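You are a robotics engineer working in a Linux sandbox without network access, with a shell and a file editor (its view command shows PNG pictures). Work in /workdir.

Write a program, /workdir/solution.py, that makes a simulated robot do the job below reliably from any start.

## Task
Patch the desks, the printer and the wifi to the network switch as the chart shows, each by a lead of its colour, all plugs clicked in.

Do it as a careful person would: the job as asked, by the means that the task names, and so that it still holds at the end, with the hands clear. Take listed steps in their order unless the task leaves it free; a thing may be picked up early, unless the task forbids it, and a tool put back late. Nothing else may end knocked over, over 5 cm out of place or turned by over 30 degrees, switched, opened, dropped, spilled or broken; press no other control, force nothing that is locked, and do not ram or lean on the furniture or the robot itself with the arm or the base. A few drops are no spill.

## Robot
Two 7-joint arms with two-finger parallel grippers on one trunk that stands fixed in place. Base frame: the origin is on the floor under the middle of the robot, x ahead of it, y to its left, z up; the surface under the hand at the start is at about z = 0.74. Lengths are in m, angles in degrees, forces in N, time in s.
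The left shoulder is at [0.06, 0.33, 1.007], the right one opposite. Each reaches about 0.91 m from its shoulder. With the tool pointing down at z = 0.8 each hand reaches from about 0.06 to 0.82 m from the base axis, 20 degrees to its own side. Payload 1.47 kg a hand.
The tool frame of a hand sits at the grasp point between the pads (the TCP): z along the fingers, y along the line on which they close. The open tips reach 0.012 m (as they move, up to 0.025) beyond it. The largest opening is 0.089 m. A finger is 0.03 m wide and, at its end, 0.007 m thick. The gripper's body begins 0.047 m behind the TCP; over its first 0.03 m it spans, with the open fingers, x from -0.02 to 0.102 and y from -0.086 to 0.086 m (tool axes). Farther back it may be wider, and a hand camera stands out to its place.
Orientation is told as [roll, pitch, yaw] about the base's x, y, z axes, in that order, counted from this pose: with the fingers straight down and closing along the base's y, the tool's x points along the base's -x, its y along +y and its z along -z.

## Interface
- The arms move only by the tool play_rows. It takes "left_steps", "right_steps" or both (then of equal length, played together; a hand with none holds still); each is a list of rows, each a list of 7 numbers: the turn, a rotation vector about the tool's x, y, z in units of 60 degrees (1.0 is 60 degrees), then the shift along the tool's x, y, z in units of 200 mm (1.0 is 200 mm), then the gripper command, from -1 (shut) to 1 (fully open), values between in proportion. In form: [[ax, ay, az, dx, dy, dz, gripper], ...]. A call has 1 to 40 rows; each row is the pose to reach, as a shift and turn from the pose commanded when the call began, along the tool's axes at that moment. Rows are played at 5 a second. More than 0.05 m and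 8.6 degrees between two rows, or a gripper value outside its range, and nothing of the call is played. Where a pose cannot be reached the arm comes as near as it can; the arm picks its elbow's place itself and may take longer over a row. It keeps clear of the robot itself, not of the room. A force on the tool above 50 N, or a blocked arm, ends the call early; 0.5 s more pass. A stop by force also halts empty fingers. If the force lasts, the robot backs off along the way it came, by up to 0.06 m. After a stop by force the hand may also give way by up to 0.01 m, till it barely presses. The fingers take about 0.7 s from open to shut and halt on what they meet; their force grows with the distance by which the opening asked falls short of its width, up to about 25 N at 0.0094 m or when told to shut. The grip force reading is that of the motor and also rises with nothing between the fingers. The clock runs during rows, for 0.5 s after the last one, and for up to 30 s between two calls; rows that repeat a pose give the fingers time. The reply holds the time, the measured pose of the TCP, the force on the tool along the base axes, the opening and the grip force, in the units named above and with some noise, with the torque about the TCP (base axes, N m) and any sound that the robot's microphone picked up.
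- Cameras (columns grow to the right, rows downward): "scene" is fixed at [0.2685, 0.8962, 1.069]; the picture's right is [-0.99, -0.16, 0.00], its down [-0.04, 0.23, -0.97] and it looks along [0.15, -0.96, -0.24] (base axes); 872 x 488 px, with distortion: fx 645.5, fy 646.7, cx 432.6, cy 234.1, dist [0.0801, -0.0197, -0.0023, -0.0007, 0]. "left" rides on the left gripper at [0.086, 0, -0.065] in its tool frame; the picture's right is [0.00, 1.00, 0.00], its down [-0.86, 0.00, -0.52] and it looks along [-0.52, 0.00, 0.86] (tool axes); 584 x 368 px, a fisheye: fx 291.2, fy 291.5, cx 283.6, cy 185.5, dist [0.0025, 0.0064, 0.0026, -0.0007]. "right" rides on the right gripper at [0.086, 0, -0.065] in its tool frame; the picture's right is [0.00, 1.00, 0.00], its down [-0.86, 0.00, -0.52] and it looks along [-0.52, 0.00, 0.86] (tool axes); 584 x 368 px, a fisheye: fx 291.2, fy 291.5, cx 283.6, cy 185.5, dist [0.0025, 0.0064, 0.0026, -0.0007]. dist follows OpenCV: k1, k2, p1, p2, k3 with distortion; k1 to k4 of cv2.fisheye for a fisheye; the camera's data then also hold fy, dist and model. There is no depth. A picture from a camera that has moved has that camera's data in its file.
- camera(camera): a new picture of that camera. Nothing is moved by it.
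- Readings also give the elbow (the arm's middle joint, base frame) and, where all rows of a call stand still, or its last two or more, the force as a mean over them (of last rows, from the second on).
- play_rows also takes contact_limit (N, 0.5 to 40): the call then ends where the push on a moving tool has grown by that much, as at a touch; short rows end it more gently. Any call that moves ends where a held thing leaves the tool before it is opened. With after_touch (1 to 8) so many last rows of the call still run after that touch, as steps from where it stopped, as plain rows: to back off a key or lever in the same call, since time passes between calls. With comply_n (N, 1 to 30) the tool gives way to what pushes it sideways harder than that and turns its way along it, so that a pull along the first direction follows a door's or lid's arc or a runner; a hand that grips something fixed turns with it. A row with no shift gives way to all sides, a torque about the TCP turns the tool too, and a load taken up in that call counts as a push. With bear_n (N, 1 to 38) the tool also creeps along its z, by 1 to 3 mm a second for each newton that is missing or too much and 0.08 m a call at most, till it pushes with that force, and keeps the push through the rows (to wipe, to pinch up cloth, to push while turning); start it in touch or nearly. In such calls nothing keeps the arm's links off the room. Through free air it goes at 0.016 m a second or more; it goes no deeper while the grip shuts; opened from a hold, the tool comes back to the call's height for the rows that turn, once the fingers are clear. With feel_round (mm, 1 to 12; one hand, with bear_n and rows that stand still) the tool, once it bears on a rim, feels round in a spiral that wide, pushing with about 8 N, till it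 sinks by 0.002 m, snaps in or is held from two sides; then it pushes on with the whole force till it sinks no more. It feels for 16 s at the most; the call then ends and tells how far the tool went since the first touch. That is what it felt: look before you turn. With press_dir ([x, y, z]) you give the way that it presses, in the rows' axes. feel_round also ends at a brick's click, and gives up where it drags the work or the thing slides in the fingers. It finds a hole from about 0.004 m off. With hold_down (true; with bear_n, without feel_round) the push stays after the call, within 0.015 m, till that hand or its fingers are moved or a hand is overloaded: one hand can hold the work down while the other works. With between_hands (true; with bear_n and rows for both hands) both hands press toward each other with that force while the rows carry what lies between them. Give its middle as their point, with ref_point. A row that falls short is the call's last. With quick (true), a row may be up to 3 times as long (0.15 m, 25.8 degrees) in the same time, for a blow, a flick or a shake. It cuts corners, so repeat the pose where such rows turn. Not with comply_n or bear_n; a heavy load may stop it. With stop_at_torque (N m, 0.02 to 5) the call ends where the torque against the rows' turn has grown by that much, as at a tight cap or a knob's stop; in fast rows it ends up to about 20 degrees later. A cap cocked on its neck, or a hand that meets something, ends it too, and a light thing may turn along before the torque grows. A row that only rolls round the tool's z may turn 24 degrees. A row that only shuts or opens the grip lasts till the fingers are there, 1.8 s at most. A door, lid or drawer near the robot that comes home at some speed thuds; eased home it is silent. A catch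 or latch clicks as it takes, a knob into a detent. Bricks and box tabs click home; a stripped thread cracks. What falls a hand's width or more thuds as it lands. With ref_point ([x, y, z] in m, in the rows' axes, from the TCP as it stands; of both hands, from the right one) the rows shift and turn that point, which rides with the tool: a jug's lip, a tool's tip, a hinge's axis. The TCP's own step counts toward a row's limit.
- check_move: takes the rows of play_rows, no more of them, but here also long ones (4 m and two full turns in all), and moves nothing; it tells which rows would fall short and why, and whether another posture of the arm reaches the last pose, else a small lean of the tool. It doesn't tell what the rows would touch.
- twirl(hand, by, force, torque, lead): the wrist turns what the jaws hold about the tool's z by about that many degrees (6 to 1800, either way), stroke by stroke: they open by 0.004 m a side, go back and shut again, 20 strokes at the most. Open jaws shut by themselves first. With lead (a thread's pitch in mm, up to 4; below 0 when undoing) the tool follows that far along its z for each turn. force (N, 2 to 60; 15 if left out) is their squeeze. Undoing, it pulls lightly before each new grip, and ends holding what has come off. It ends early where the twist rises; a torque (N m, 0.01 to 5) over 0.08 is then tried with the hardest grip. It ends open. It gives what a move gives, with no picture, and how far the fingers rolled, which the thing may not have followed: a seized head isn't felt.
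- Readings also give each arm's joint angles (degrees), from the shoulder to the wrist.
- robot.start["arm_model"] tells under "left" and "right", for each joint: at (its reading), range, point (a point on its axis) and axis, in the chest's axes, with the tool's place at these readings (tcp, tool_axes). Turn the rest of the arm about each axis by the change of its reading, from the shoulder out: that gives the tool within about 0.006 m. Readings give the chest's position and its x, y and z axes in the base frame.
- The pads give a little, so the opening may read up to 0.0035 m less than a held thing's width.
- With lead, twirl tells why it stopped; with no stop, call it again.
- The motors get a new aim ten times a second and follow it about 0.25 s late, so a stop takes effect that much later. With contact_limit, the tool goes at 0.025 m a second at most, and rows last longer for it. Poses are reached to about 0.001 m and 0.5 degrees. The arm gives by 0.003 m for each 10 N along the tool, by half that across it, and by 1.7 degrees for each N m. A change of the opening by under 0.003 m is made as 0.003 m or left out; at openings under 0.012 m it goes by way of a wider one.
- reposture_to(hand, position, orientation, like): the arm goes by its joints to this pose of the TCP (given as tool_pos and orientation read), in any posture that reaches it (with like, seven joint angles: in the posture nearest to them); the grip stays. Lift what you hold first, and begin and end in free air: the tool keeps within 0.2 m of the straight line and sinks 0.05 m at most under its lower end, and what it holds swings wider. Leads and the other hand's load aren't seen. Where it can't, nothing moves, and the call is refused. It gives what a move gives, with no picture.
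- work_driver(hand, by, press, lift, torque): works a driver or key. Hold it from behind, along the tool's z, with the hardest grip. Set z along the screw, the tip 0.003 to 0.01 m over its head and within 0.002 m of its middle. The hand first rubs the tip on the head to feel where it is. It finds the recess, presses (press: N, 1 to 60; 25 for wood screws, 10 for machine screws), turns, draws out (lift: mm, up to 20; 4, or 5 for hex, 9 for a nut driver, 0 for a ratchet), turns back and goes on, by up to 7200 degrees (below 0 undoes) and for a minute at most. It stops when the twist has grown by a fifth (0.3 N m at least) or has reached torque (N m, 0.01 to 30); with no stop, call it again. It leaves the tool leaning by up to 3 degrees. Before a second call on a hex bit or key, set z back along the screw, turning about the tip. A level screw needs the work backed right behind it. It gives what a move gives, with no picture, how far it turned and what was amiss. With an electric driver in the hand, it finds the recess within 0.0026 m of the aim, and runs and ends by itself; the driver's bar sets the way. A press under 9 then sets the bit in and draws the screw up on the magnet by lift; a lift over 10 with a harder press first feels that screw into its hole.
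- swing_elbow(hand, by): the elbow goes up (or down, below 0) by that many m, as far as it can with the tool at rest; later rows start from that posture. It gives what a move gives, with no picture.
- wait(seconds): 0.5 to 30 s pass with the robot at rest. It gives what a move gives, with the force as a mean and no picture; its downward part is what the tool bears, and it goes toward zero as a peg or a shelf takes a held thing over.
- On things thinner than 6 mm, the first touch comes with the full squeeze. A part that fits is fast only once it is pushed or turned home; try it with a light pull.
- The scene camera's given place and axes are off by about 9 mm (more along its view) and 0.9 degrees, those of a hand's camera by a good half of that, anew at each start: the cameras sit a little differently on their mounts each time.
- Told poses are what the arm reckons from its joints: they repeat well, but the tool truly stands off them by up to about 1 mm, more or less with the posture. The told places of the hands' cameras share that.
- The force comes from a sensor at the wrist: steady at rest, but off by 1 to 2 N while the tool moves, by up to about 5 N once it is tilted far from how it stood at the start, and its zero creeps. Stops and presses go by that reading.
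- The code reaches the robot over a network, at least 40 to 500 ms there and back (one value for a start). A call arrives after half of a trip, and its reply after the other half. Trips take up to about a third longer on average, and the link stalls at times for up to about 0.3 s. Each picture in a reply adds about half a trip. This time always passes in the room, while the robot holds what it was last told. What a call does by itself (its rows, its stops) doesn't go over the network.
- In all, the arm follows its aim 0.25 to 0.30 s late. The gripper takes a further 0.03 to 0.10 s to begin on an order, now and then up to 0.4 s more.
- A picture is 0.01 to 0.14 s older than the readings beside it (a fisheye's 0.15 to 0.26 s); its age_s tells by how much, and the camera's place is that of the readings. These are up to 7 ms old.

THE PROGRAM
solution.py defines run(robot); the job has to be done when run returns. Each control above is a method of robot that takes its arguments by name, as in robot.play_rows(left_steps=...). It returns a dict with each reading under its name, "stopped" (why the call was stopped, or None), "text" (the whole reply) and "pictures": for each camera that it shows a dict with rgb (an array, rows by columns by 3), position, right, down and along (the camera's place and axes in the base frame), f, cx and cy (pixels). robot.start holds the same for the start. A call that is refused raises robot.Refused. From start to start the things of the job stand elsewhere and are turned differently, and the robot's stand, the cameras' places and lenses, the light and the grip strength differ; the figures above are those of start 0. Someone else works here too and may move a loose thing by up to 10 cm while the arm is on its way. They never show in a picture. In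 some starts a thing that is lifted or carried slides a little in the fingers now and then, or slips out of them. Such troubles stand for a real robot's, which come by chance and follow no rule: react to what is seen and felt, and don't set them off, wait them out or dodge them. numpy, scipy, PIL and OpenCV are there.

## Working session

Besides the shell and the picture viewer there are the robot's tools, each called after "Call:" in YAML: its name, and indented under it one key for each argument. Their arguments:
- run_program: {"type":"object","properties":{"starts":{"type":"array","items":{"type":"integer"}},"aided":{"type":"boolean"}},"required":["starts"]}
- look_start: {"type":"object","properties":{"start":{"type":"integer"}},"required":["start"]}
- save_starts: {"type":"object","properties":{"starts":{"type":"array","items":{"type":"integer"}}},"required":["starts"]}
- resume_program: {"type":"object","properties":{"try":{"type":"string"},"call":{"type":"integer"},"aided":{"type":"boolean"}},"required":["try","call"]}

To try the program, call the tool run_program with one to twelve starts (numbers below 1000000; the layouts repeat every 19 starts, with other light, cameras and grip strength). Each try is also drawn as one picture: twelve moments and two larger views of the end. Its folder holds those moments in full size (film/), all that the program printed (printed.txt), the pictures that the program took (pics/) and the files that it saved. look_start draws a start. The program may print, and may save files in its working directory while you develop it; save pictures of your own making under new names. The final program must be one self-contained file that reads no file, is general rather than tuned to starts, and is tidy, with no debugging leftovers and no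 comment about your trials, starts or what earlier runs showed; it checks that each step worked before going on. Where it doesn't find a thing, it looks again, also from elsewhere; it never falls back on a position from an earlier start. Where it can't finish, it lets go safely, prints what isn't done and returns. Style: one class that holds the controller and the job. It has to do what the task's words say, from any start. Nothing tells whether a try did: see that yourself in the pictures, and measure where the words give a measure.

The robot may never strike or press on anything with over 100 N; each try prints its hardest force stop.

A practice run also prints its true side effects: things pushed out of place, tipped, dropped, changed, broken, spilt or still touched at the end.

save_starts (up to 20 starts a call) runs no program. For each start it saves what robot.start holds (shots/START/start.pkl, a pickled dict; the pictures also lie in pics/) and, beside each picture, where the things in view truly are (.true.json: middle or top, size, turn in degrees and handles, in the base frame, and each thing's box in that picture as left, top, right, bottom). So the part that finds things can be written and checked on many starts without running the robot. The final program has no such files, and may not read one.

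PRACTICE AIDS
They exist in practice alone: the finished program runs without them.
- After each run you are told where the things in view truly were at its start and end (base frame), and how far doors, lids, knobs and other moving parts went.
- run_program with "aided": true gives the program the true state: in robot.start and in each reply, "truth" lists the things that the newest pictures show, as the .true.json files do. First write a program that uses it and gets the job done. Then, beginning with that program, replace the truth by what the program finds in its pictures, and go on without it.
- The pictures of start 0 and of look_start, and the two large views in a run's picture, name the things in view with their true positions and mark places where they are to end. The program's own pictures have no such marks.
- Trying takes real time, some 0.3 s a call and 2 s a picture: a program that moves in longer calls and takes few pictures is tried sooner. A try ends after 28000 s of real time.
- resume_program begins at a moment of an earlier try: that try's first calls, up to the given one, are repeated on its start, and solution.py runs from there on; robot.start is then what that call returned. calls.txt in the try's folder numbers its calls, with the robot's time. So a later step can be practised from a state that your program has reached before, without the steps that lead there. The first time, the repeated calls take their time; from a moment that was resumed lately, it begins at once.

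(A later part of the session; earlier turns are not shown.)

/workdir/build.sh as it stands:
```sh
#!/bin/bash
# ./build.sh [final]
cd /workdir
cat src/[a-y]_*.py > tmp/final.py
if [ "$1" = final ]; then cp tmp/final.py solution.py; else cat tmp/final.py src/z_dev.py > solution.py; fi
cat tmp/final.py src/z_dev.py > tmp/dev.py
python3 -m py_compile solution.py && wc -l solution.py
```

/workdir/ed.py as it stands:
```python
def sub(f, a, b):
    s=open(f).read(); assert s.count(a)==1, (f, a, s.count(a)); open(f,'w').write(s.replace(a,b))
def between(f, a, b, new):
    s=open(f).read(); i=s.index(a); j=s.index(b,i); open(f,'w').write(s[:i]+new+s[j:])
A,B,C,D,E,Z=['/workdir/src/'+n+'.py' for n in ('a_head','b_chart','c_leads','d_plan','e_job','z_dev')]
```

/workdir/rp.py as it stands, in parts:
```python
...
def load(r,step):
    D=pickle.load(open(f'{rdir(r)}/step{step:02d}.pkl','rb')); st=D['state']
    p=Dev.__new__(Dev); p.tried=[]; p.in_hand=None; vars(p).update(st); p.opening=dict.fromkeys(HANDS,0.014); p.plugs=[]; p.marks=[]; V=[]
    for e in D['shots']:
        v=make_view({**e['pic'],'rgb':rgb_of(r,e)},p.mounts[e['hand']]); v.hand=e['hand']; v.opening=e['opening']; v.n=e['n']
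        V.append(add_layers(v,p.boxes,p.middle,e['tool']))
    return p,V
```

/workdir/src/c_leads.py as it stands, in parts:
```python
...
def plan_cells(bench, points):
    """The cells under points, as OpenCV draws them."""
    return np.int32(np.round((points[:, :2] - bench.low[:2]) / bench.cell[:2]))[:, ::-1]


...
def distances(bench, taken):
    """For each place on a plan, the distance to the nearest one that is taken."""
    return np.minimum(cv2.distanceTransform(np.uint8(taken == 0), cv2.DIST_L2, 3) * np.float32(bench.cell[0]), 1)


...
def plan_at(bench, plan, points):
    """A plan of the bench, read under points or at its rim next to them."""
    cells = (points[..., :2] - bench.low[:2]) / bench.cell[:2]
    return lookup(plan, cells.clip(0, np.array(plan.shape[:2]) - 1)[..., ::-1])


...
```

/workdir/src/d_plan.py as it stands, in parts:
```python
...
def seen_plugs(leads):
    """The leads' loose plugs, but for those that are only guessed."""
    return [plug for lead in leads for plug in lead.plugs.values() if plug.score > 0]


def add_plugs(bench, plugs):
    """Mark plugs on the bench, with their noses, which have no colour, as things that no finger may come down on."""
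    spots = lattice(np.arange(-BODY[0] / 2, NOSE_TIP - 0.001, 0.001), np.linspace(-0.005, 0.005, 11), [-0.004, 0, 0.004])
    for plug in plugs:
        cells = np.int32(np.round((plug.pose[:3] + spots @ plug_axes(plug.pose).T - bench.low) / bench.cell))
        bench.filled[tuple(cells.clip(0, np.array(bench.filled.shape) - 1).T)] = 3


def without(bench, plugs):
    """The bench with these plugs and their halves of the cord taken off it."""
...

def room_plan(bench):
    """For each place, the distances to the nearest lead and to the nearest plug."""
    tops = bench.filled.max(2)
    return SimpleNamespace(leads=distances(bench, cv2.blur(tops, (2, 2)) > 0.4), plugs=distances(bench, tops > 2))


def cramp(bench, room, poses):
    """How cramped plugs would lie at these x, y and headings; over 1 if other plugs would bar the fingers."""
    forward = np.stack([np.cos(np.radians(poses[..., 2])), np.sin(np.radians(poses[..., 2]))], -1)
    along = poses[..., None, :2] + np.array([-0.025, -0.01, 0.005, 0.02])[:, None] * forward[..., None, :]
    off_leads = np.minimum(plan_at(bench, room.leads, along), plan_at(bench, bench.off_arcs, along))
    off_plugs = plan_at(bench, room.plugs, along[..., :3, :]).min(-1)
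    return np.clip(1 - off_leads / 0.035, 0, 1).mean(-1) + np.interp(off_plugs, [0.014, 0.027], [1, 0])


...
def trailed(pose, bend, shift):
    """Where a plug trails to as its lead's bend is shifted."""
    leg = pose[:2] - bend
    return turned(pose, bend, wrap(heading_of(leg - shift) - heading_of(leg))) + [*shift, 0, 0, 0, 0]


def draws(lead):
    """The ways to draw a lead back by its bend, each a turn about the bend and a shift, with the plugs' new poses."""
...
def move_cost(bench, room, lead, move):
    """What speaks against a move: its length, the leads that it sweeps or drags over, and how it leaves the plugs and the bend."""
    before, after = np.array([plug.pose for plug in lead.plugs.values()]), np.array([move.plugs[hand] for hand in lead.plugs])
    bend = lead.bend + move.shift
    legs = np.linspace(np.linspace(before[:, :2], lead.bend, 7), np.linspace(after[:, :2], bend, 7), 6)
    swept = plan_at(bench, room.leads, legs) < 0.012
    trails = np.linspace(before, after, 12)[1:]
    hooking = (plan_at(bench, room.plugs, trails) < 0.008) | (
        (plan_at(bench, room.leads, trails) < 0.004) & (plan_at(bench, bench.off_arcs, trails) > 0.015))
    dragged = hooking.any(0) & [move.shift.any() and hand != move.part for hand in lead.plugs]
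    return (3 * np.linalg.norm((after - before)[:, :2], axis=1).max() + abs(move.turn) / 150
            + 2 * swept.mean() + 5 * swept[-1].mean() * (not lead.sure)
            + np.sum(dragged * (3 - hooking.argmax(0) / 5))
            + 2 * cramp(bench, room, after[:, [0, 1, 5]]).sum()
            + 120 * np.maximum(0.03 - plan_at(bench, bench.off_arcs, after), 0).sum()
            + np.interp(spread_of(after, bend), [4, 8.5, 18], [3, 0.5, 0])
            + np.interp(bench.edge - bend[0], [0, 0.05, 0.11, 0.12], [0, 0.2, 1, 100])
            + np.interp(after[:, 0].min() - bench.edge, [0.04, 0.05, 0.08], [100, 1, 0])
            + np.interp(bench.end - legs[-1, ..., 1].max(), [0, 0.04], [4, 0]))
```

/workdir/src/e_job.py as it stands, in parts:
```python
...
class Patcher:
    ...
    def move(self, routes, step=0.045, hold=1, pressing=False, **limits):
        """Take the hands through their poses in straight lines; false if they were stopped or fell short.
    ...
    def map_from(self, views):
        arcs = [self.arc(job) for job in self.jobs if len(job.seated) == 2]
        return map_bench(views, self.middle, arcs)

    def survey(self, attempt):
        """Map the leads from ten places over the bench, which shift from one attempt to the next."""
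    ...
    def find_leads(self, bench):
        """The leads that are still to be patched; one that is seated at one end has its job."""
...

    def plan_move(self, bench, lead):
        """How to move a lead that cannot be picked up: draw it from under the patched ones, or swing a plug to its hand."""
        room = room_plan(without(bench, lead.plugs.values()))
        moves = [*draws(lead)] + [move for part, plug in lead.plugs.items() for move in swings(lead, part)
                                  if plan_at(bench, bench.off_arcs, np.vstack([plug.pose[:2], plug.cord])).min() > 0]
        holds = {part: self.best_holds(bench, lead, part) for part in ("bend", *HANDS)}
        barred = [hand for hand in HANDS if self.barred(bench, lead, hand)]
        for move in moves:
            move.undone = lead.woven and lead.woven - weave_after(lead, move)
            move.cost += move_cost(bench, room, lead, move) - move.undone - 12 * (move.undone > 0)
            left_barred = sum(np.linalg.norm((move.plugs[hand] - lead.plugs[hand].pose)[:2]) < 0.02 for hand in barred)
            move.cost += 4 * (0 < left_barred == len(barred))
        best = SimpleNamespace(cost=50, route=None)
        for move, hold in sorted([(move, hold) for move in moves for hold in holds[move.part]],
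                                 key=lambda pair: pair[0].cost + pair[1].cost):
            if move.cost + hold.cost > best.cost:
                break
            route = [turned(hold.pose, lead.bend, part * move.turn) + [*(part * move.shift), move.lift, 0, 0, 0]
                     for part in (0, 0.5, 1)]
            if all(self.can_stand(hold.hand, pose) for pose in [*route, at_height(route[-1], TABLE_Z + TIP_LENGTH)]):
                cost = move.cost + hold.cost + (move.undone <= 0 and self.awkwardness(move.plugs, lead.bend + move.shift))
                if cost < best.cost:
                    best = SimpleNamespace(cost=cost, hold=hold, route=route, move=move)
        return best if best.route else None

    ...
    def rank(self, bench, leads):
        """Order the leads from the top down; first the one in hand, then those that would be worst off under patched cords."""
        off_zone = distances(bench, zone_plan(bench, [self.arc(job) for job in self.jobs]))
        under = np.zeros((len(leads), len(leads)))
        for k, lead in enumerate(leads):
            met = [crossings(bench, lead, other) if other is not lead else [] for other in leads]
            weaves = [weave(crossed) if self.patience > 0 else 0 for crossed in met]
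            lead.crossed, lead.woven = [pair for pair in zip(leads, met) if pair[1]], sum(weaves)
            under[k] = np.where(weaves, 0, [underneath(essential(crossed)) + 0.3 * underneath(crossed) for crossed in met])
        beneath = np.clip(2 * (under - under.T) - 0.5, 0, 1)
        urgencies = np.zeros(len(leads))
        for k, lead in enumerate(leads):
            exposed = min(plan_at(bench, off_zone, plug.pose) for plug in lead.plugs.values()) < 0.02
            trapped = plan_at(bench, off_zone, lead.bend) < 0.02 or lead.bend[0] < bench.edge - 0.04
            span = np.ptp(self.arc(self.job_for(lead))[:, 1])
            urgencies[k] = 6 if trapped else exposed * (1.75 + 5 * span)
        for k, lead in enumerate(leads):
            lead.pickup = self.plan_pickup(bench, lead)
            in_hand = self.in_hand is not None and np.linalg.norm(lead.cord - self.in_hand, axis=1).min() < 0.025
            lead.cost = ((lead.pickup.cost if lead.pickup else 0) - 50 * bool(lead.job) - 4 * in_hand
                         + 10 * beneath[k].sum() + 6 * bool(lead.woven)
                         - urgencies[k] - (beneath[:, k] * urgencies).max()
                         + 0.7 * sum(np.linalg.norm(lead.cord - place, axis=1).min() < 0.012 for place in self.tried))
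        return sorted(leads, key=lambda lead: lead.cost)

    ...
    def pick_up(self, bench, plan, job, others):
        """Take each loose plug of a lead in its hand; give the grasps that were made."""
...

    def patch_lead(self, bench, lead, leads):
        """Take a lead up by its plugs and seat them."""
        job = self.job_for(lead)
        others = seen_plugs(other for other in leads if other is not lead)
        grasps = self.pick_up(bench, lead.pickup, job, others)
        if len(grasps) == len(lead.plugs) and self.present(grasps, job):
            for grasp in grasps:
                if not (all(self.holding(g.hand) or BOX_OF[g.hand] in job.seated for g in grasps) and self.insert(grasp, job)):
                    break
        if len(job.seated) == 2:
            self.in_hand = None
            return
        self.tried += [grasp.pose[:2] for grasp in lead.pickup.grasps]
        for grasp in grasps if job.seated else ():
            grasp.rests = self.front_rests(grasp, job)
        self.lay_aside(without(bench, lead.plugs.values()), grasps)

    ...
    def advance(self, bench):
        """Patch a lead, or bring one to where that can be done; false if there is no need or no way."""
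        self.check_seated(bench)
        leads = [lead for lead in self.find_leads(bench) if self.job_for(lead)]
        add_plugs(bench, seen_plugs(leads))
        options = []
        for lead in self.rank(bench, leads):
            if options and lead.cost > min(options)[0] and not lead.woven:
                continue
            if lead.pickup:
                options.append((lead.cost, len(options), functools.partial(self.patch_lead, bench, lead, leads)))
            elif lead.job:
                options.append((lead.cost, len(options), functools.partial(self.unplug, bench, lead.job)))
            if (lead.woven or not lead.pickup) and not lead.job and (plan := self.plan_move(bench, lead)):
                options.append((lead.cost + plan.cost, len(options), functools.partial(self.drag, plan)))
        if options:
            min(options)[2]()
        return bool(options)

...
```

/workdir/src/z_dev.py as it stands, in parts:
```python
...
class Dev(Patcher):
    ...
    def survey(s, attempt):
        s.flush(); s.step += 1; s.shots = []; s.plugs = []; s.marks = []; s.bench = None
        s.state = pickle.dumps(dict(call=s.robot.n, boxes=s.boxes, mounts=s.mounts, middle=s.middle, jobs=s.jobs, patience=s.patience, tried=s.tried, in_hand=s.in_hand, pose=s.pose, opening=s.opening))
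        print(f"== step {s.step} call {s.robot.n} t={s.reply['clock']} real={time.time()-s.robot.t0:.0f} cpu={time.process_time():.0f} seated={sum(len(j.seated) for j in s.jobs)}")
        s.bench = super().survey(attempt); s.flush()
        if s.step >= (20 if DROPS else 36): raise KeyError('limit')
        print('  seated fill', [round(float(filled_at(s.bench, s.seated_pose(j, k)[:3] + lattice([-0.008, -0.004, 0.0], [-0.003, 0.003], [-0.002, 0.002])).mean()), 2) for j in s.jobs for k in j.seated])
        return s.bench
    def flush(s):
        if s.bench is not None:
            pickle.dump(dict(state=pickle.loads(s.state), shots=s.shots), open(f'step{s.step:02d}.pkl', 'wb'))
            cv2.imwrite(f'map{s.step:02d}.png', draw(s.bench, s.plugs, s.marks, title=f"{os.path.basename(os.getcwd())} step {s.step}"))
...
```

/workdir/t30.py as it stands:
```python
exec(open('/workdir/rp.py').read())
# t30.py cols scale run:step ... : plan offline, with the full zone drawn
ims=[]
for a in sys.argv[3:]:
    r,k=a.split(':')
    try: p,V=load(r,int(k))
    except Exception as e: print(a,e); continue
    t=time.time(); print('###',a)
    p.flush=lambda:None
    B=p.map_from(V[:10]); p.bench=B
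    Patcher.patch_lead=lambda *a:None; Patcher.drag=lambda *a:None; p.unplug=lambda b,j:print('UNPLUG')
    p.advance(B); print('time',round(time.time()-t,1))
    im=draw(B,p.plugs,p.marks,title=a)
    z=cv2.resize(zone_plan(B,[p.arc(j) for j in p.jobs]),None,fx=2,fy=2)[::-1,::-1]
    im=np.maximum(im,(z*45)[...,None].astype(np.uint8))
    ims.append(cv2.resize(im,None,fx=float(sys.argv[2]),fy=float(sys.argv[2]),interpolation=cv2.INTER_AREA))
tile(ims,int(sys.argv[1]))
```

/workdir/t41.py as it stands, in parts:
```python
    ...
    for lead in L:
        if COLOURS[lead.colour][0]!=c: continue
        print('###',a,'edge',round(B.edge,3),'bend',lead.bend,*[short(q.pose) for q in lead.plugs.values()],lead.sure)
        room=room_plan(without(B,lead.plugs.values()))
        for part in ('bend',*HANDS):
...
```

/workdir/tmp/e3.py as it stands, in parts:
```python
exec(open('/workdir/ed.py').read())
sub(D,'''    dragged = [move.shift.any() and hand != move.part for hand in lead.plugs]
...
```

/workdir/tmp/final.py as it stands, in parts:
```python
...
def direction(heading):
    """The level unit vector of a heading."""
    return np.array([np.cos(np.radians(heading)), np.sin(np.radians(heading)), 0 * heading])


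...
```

View /workdir/tmp/a.png

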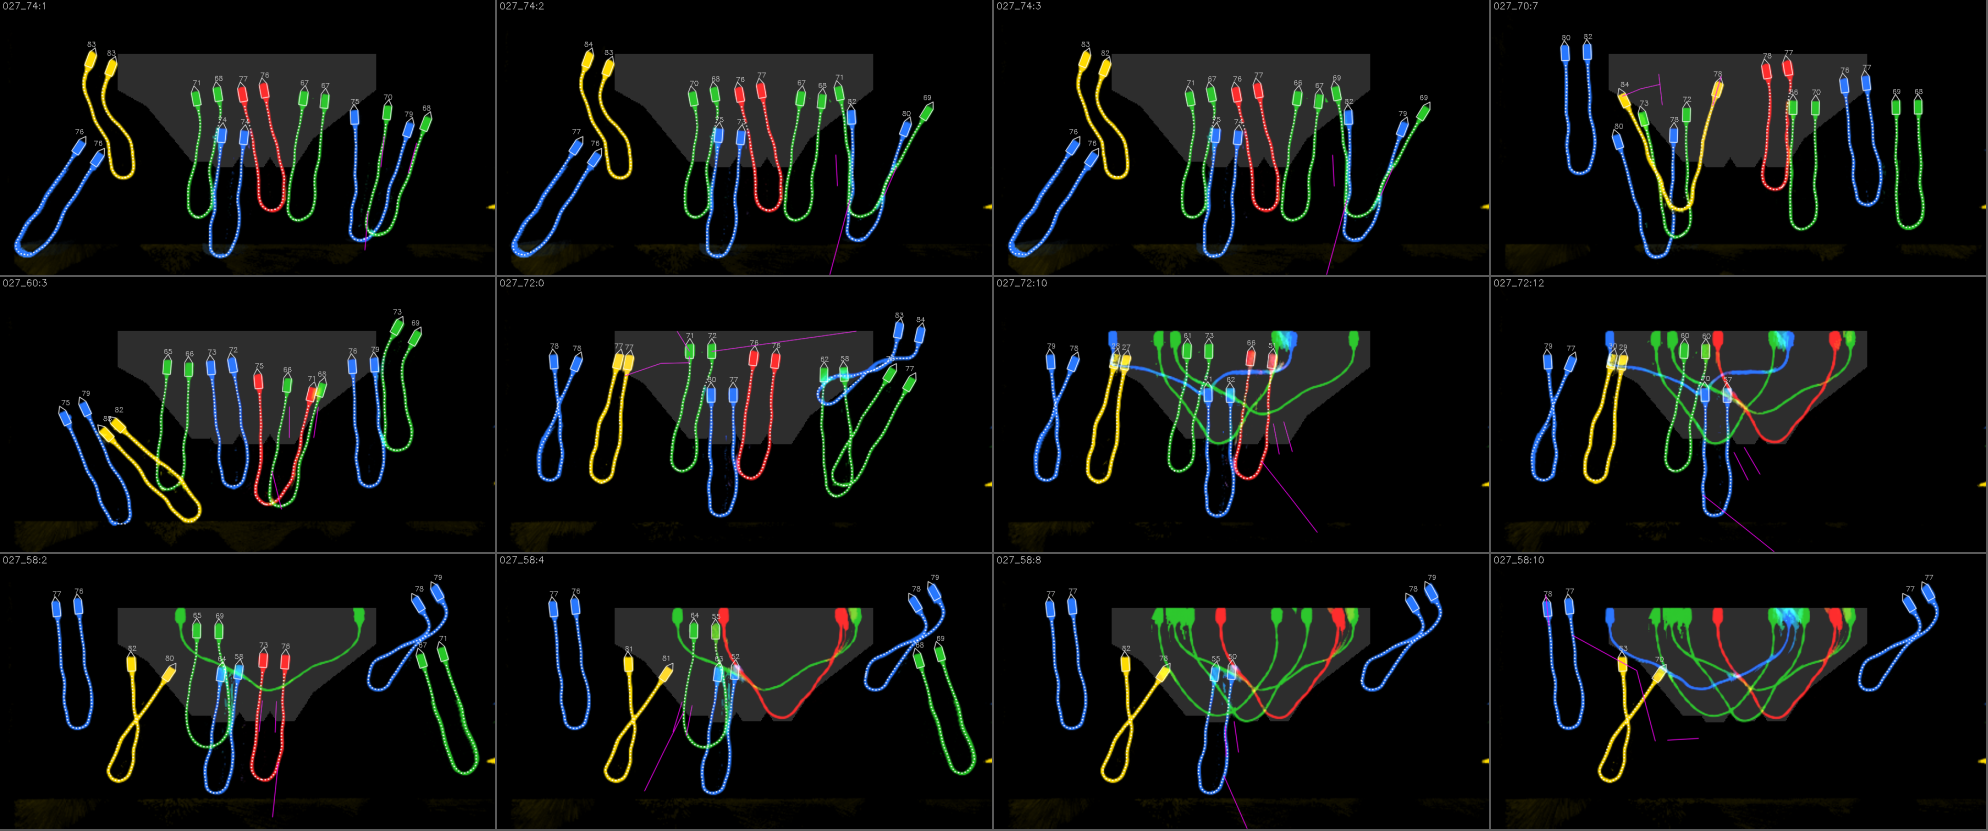

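```bash
cd /workdir && cat > tmp/e4.py <<'E'
exec(open('/workdir/ed.py').read())
between(D,'def room_plan','def cramp','''def room_plan(bench, leads=()):
    """For each place, the distances to the nearest lead and to the nearest plug, with these leads drawn in."""
    taken = np.uint8(cv2.blur(bench.filled.max(2), (2, 2)) > 0.4)
    plugs = np.zeros_like(taken)
    cv2.polylines(taken, [plan_cells(bench, lead.cord) for lead in leads], False, 1, 2)
    for plug in seen_plugs(leads):
        cv2.polylines(plugs, [plan_cells(bench, plug.pose[:3] + np.outer([-0.008, 0.021], direction(plug.pose[5])))], False, 1, 5)
    return SimpleNamespace(leads=distances(bench, taken | plugs), plugs=distances(bench, plugs))


''')
between(D,'    trails = np.linspace(before','    dragged =','''    pulls = np.linspace(0, 1, 12)[1:, None, None] * move.shift
    slack = before[:, :2] - lead.bend - pulls
    trails = lead.bend + pulls + slack * np.linalg.norm(slack + pulls, axis=-1, keepdims=True) / np.linalg.norm(slack, axis=-1, keepdims=True)
    hooking = (plan_at(bench, room.leads, trails) < 0.007) & (plan_at(bench, bench.off_arcs, trails) > 0.015)
''')
sub(E,"def plan_move(self, bench, lead):","def plan_move(self, bench, lead, others):")
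sub(E,"room = room_plan(without(bench, lead.plugs.values()))","room = room_plan(without(bench, lead.plugs.values()), others)")
sub(E,"self.plan_move(bench, lead))","self.plan_move(bench, lead, others))")
sub(E,'''                continue
            if lead.pickup:''','''                continue
            others = [other for other in leads if other is not lead]
            if lead.pickup:''')
sub(E,"self.patch_lead, bench, lead, leads)","self.patch_lead, bench, lead, others)")
sub(E,"def patch_lead(self, bench, lead, leads):","def patch_lead(self, bench, lead, others):")
sub(E,'''        others = seen_plugs(other for other in leads if other is not lead)
        grasps = self.pick_up(bench, lead.pickup, job, others)''','''        grasps = self.pick_up(bench, lead.pickup, job, seen_plugs(others))''')
sub('/workdir/t41.py',"room=room_plan(without(B,lead.plugs.values()))","room=room_plan(without(B,lead.plugs.values()),[o for o in L if o is not lead]); add_plugs(B,seen_plugs(L))")
E
python3 tmp/e4.py && python3 t30.py 4 0.55 027_74:1 027_74:2 027_74:3 027_70:7 027_60:3 027_60:2 027_72:10 027_72:12 027_58:2 027_58:4 027_58:8 027_72:14 2>&1 | grep -E "###|PATCH|DRAG|Error|line" | sed 's/route=.*) cost/cost/' | cut -c1-150
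```

```text
### 027_74:1
  DRAG draw green {hold={hand=right pose=[0.4119 -0.1206 0.7648 0.0 0.0 -14.7] opening=0.0200 core=0.0080 index=33 cost=0.8090} cost=3.5778} PRED ([0.
### 027_74:2
  DRAG draw green {hold={hand=right pose=[0.4328 -0.0930 0.7658 0.0 0.0 -3.0] opening=0.0140 core=0.0080 index=35 cost=0.8304} cost=5.1465} PRED ([0.5
### 027_74:3
  DRAG draw green {hold={hand=right pose=[0.4327 -0.0930 0.7658 0.0 0.0 -5.0] opening=0.0140 core=0.0080 index=35 cost=0.8799} cost=5.1240} PRED ([0.5
### 027_70:7
  DRAG swingl yellow {hold={hand=left pose=[0.5723 0.2598 0.7697 0.0 0.0 24.6] opening=0.0220 core=0.0160 index=-1 cost=1.0028} cost=2.5167} PRED ([0.
### 027_60:3
  DRAG draw green {hold={hand=left pose=[0.3930 0.0039 0.7635 0.0 0.0 -10.0] opening=0.0200 core=0.0080 index=29 cost=0.8152} cost=3.7386} PRED ([0.48
### 027_60:2
  DRAG swingr green {hold={hand=right pose=[0.4941 -0.0766 0.7635 0.0 0.0 -13.9] opening=0.0140 core=0.0080 index=7 cost=0.8880} cost=2.5439} PRED ([0
### 027_72:10
  DRAG draw red {hold={hand=left pose=[0.3122 0.0617 0.7635 0.0 0.0 161.1] opening=0.0200 core=0.0080 index=49 cost=0.3775} cost=3.7512} PRED ([0.3545
### 027_72:12
  DRAG draw blue {hold={hand=left pose=[0.2506 0.1626 0.7635 0.0 0.0 1.4] opening=0.0200 core=0.0080 index=33 cost=0.3687} cost=4.2278} PRED ([0.3046 
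### 027_58:2
  DRAG draw red {hold={hand=left pose=[0.3673 0.0924 0.7635 0.0 0.0 164.9] opening=0.0200 core=0.0080 index=49 cost=0.4341} cost=2.7165} PRED ([0.4532
### 027_58:4
  DRAG draw green {hold={hand=left pose=[0.4598 0.2587 0.7647 0.0 0.0 177.1] opening=0.0200 core=0.0080 index=27 cost=0.9540} cost=5.5478} PRED ([0.45
### 027_58:8
  DRAG draw blue {hold={hand=left pose=[0.3427 0.1802 0.7638 0.0 0.0 162.5] opening=0.0200 core=0.0080 index=49 cost=0.4717} cost=5.3853} PRED ([0.407
### 027_72:14
  DRAG swingr blue {hold={hand=left pose=[0.2579 0.0607 0.7638 0.0 0.0 41.6] opening=0.0200 core=0.0080 index=3 cost=0.2906} cost=1.3021} PRED ([0.359
```

View /workdir/tmp/a.png

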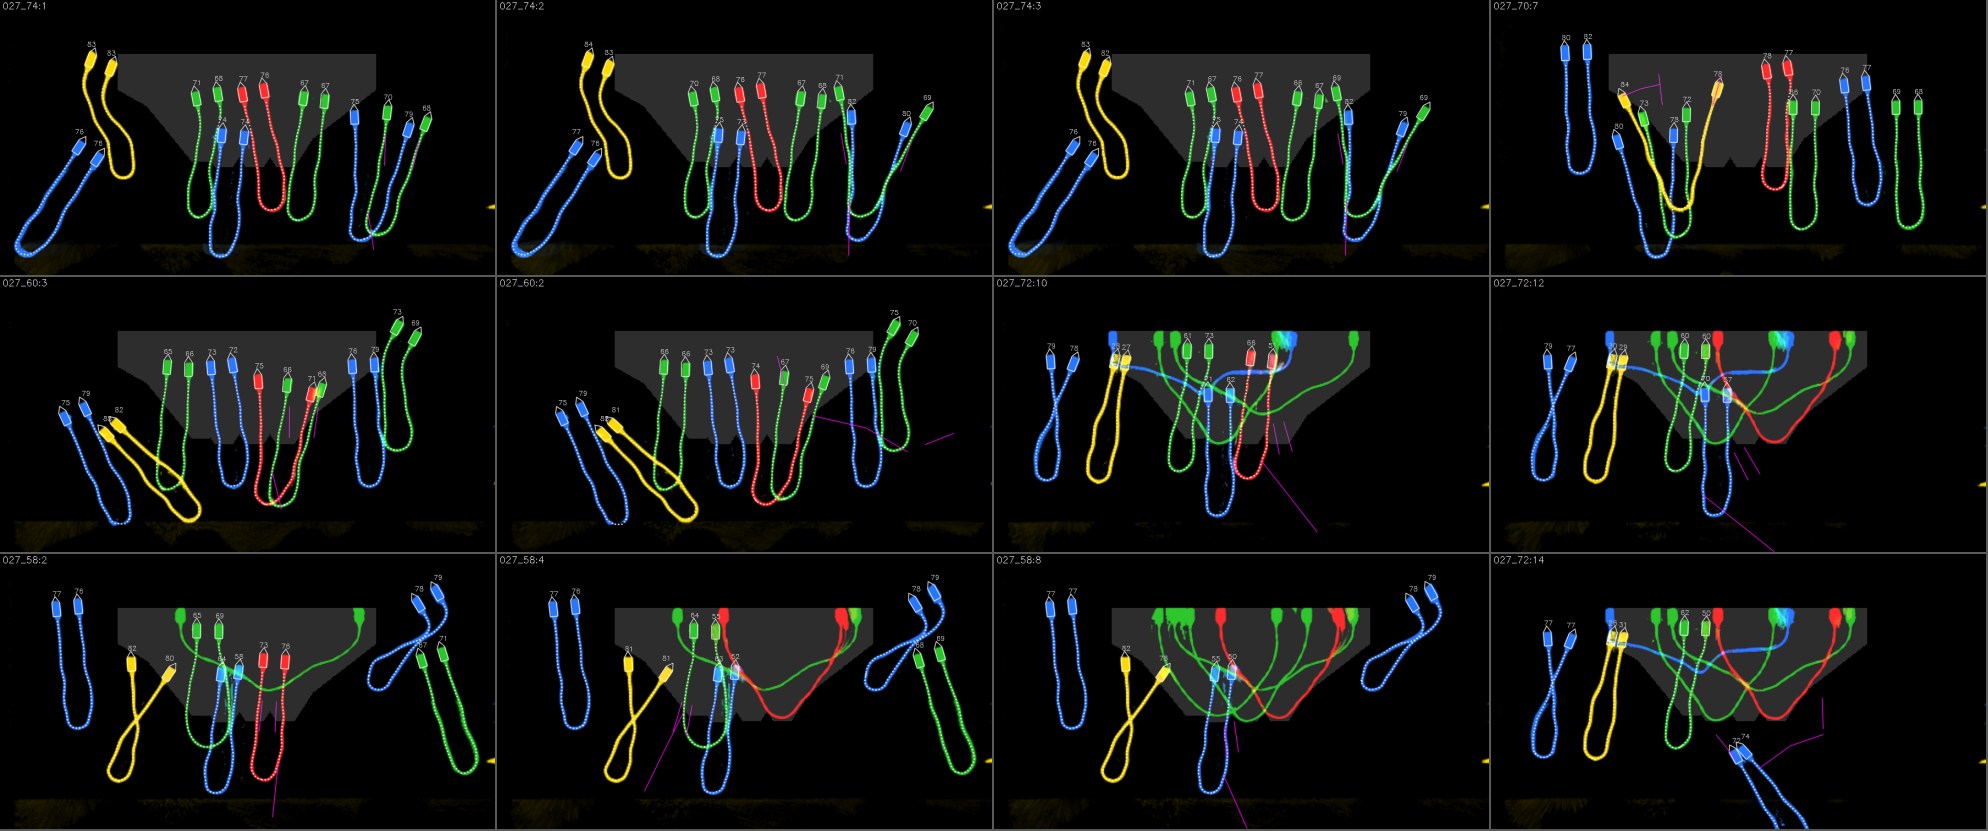

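```bash
cd /workdir && cat > tmp/d.py <<'E'
exec(open('/workdir/rp.py').read())
p,V=load('027_74',2); p.flush=lambda:None
B=p.map_from(V[:10]); p.bench=B
with contextlib.redirect_stdout(None): L=p.rank(B,p.find_leads(B))
lead=[l for l in L if l.colour==1 and l.bend[1]<-0.05][0]
room=room_plan(without(B,lead.plugs.values()),[o for o in L if o is not lead])
m=min(draws(lead),key=lambda m:move_cost(B,room,lead,m)); print(m.shift,move_cost(B,room,lead,m),m.plugs)
after=np.array(list(m.plugs.values())); print(cramp(B,room,after[:,[0,1,5]]),plan_at(B,room.leads,after))
for q in lead.plugs.values(): print(plan_at(B,room.leads,np.array([trailed(q.pose,lead.bend,t*m.shift) for t in np.linspace(0,1,12)])))
E
python3 tmp/d.py
```

```text
[-0.1 -0. ] 4.316094593674281 {'left': array([ 0.5279, -0.0815,  0.7461,  0.    , -1.9787,  9.5507]), 'right': array([  0.5127,  -0.1953,   0.746 ,   0.    ,  -0.8274, -20.7376])}
[0.6384 0.5812] [0.0129 0.0141]
[0.0214 0.0179 0.014  0.0111 0.0104 0.0097 0.0108 0.0131 0.0135 0.013  0.0141 0.0129]
[0.0266 0.0201 0.0157 0.0143 0.013  0.0121 0.0113 0.0119 0.016  0.0159 0.0139 0.0141]
```

```bash
cd /workdir && python3 - <<'E'
exec(open('/workdir/ed.py').read())
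sub(D,"trails) < 0.007)","trails) < 0.012)")
E
python3 t30.py 4 0.55 027_74:1 027_74:2 027_60:3 $(cat tmp/lay.txt) 2>&1 | grep -E "###|PATCH|DRAG|Error|line" | sed 's/{hold.*) cost/cost/; s/{grasps.*//; s/PRED.*//' | tr '\n' ' ' | sed 's/###/\n/g'
```

```text
 027_74:1   DRAG draw green cost=3.5778}  
 027_74:2   DRAG draw green cost=6.6692}  
 027_60:3   DRAG swingr green cost=4.0281}  
 026_38:0   PATCH green {'panel': 4, 'switch': 6}  
 020_20:0   PATCH green {'panel': 4, 'switch': 6}  
 019_2:0   DRAG unweavel green cost=-9.5275}  
 022_3:0   DRAG unweaver red cost=-9.9675}  
 019_4:0   PATCH yellow {'panel': 6, 'switch': 7}  
 025_5:0   DRAG unweavel red cost=-7.9844}  
 019_6:0   DRAG swingr green cost=5.0137}  
 019_7:0   DRAG unweaver green cost=-10.8559}  
 025_8:0   DRAG unweavel green cost=-10.5084}  
 019_9:0   PATCH green {'panel': 4, 'switch': 6}  
 026_48:0   PATCH green {'panel': 4, 'switch': 6}  
 025_11:0   PATCH green {'panel': 4, 'switch': 6}  
 026_50:0   PATCH blue {'panel': 0, 'switch': 2}  
 026_51:0   DRAG unweavel blue cost=-11.6437}  
 026_52:0   PATCH blue {'panel': 2, 'switch': 4}  
 026_53:0   PATCH red {'panel': 7, 'switch': 5}  
 025_17:0   DRAG unweaver blue cost=-9.2777}  
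```

View /workdir/tmp/a.png

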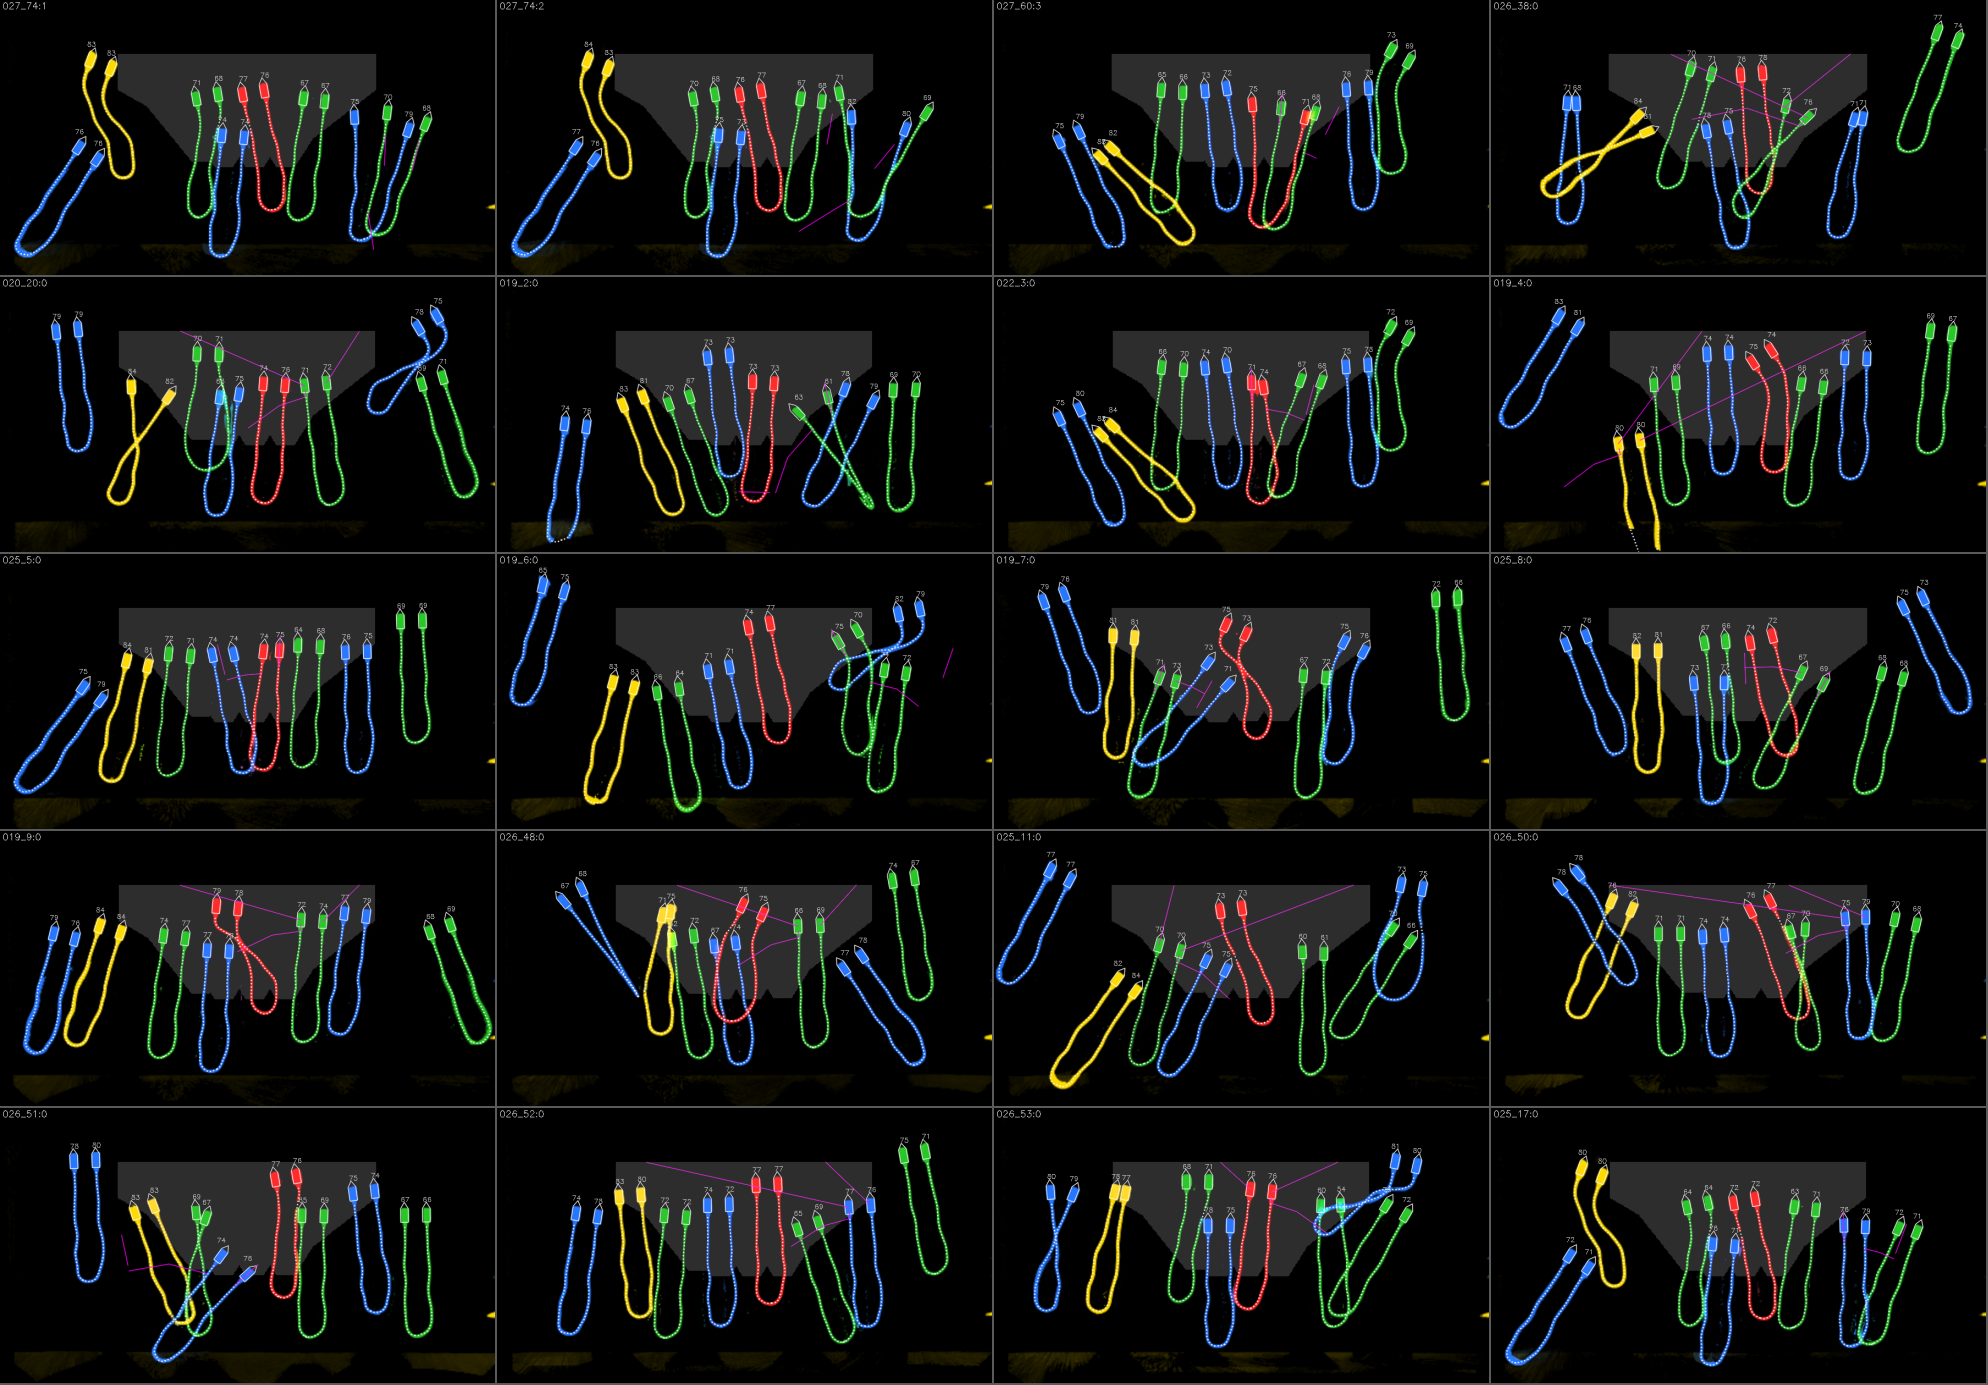

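```bash
cd /workdir && python3 - <<'E'
exec(open('/workdir/ed.py').read())
sub(E," < 0.02 or lead.bend[0] < bench.edge - 0.04"," < 0.02")
sub(E,"urgencies[k] = 6 if trapped else exposed * (1.75 + 5 * span)","urgencies[k] = max(6 * trapped, exposed * (1.75 + 5 * span), 3 * (lead.bend[0] < bench.edge - 0.04))")
sub(Z,"        s.bench = super().survey(attempt); s.flush()","        import ctypes, gc; gc.collect(); trim = ctypes.CDLL('libc.so.6').malloc_trim; trim(0)\n        s.bench = super().survey(attempt); s.flush(); trim(0)")
E
./build.sh && rm -rf old/src_028 && cp -r src old/src_028 && python3 t30.py 2 0.5 019_4:0 027_58:20 2>&1 | grep -E "###|PATCH|DRAG|Error|line" | cut -c1-100
```

```text
1823 solution.py
### 019_4:0
  PATCH green {'panel': 4, 'switch': 6} {grasps=({hand=right flip=0 pose=[0.5467 0.1619 0.7695 0.0 0
### 027_58:20
  DRAG swingl yellow {hold={hand=left pose=[0.3380 0.2061 0.7680 0.0 0.0 126.0] opening=0.0140 core=
```

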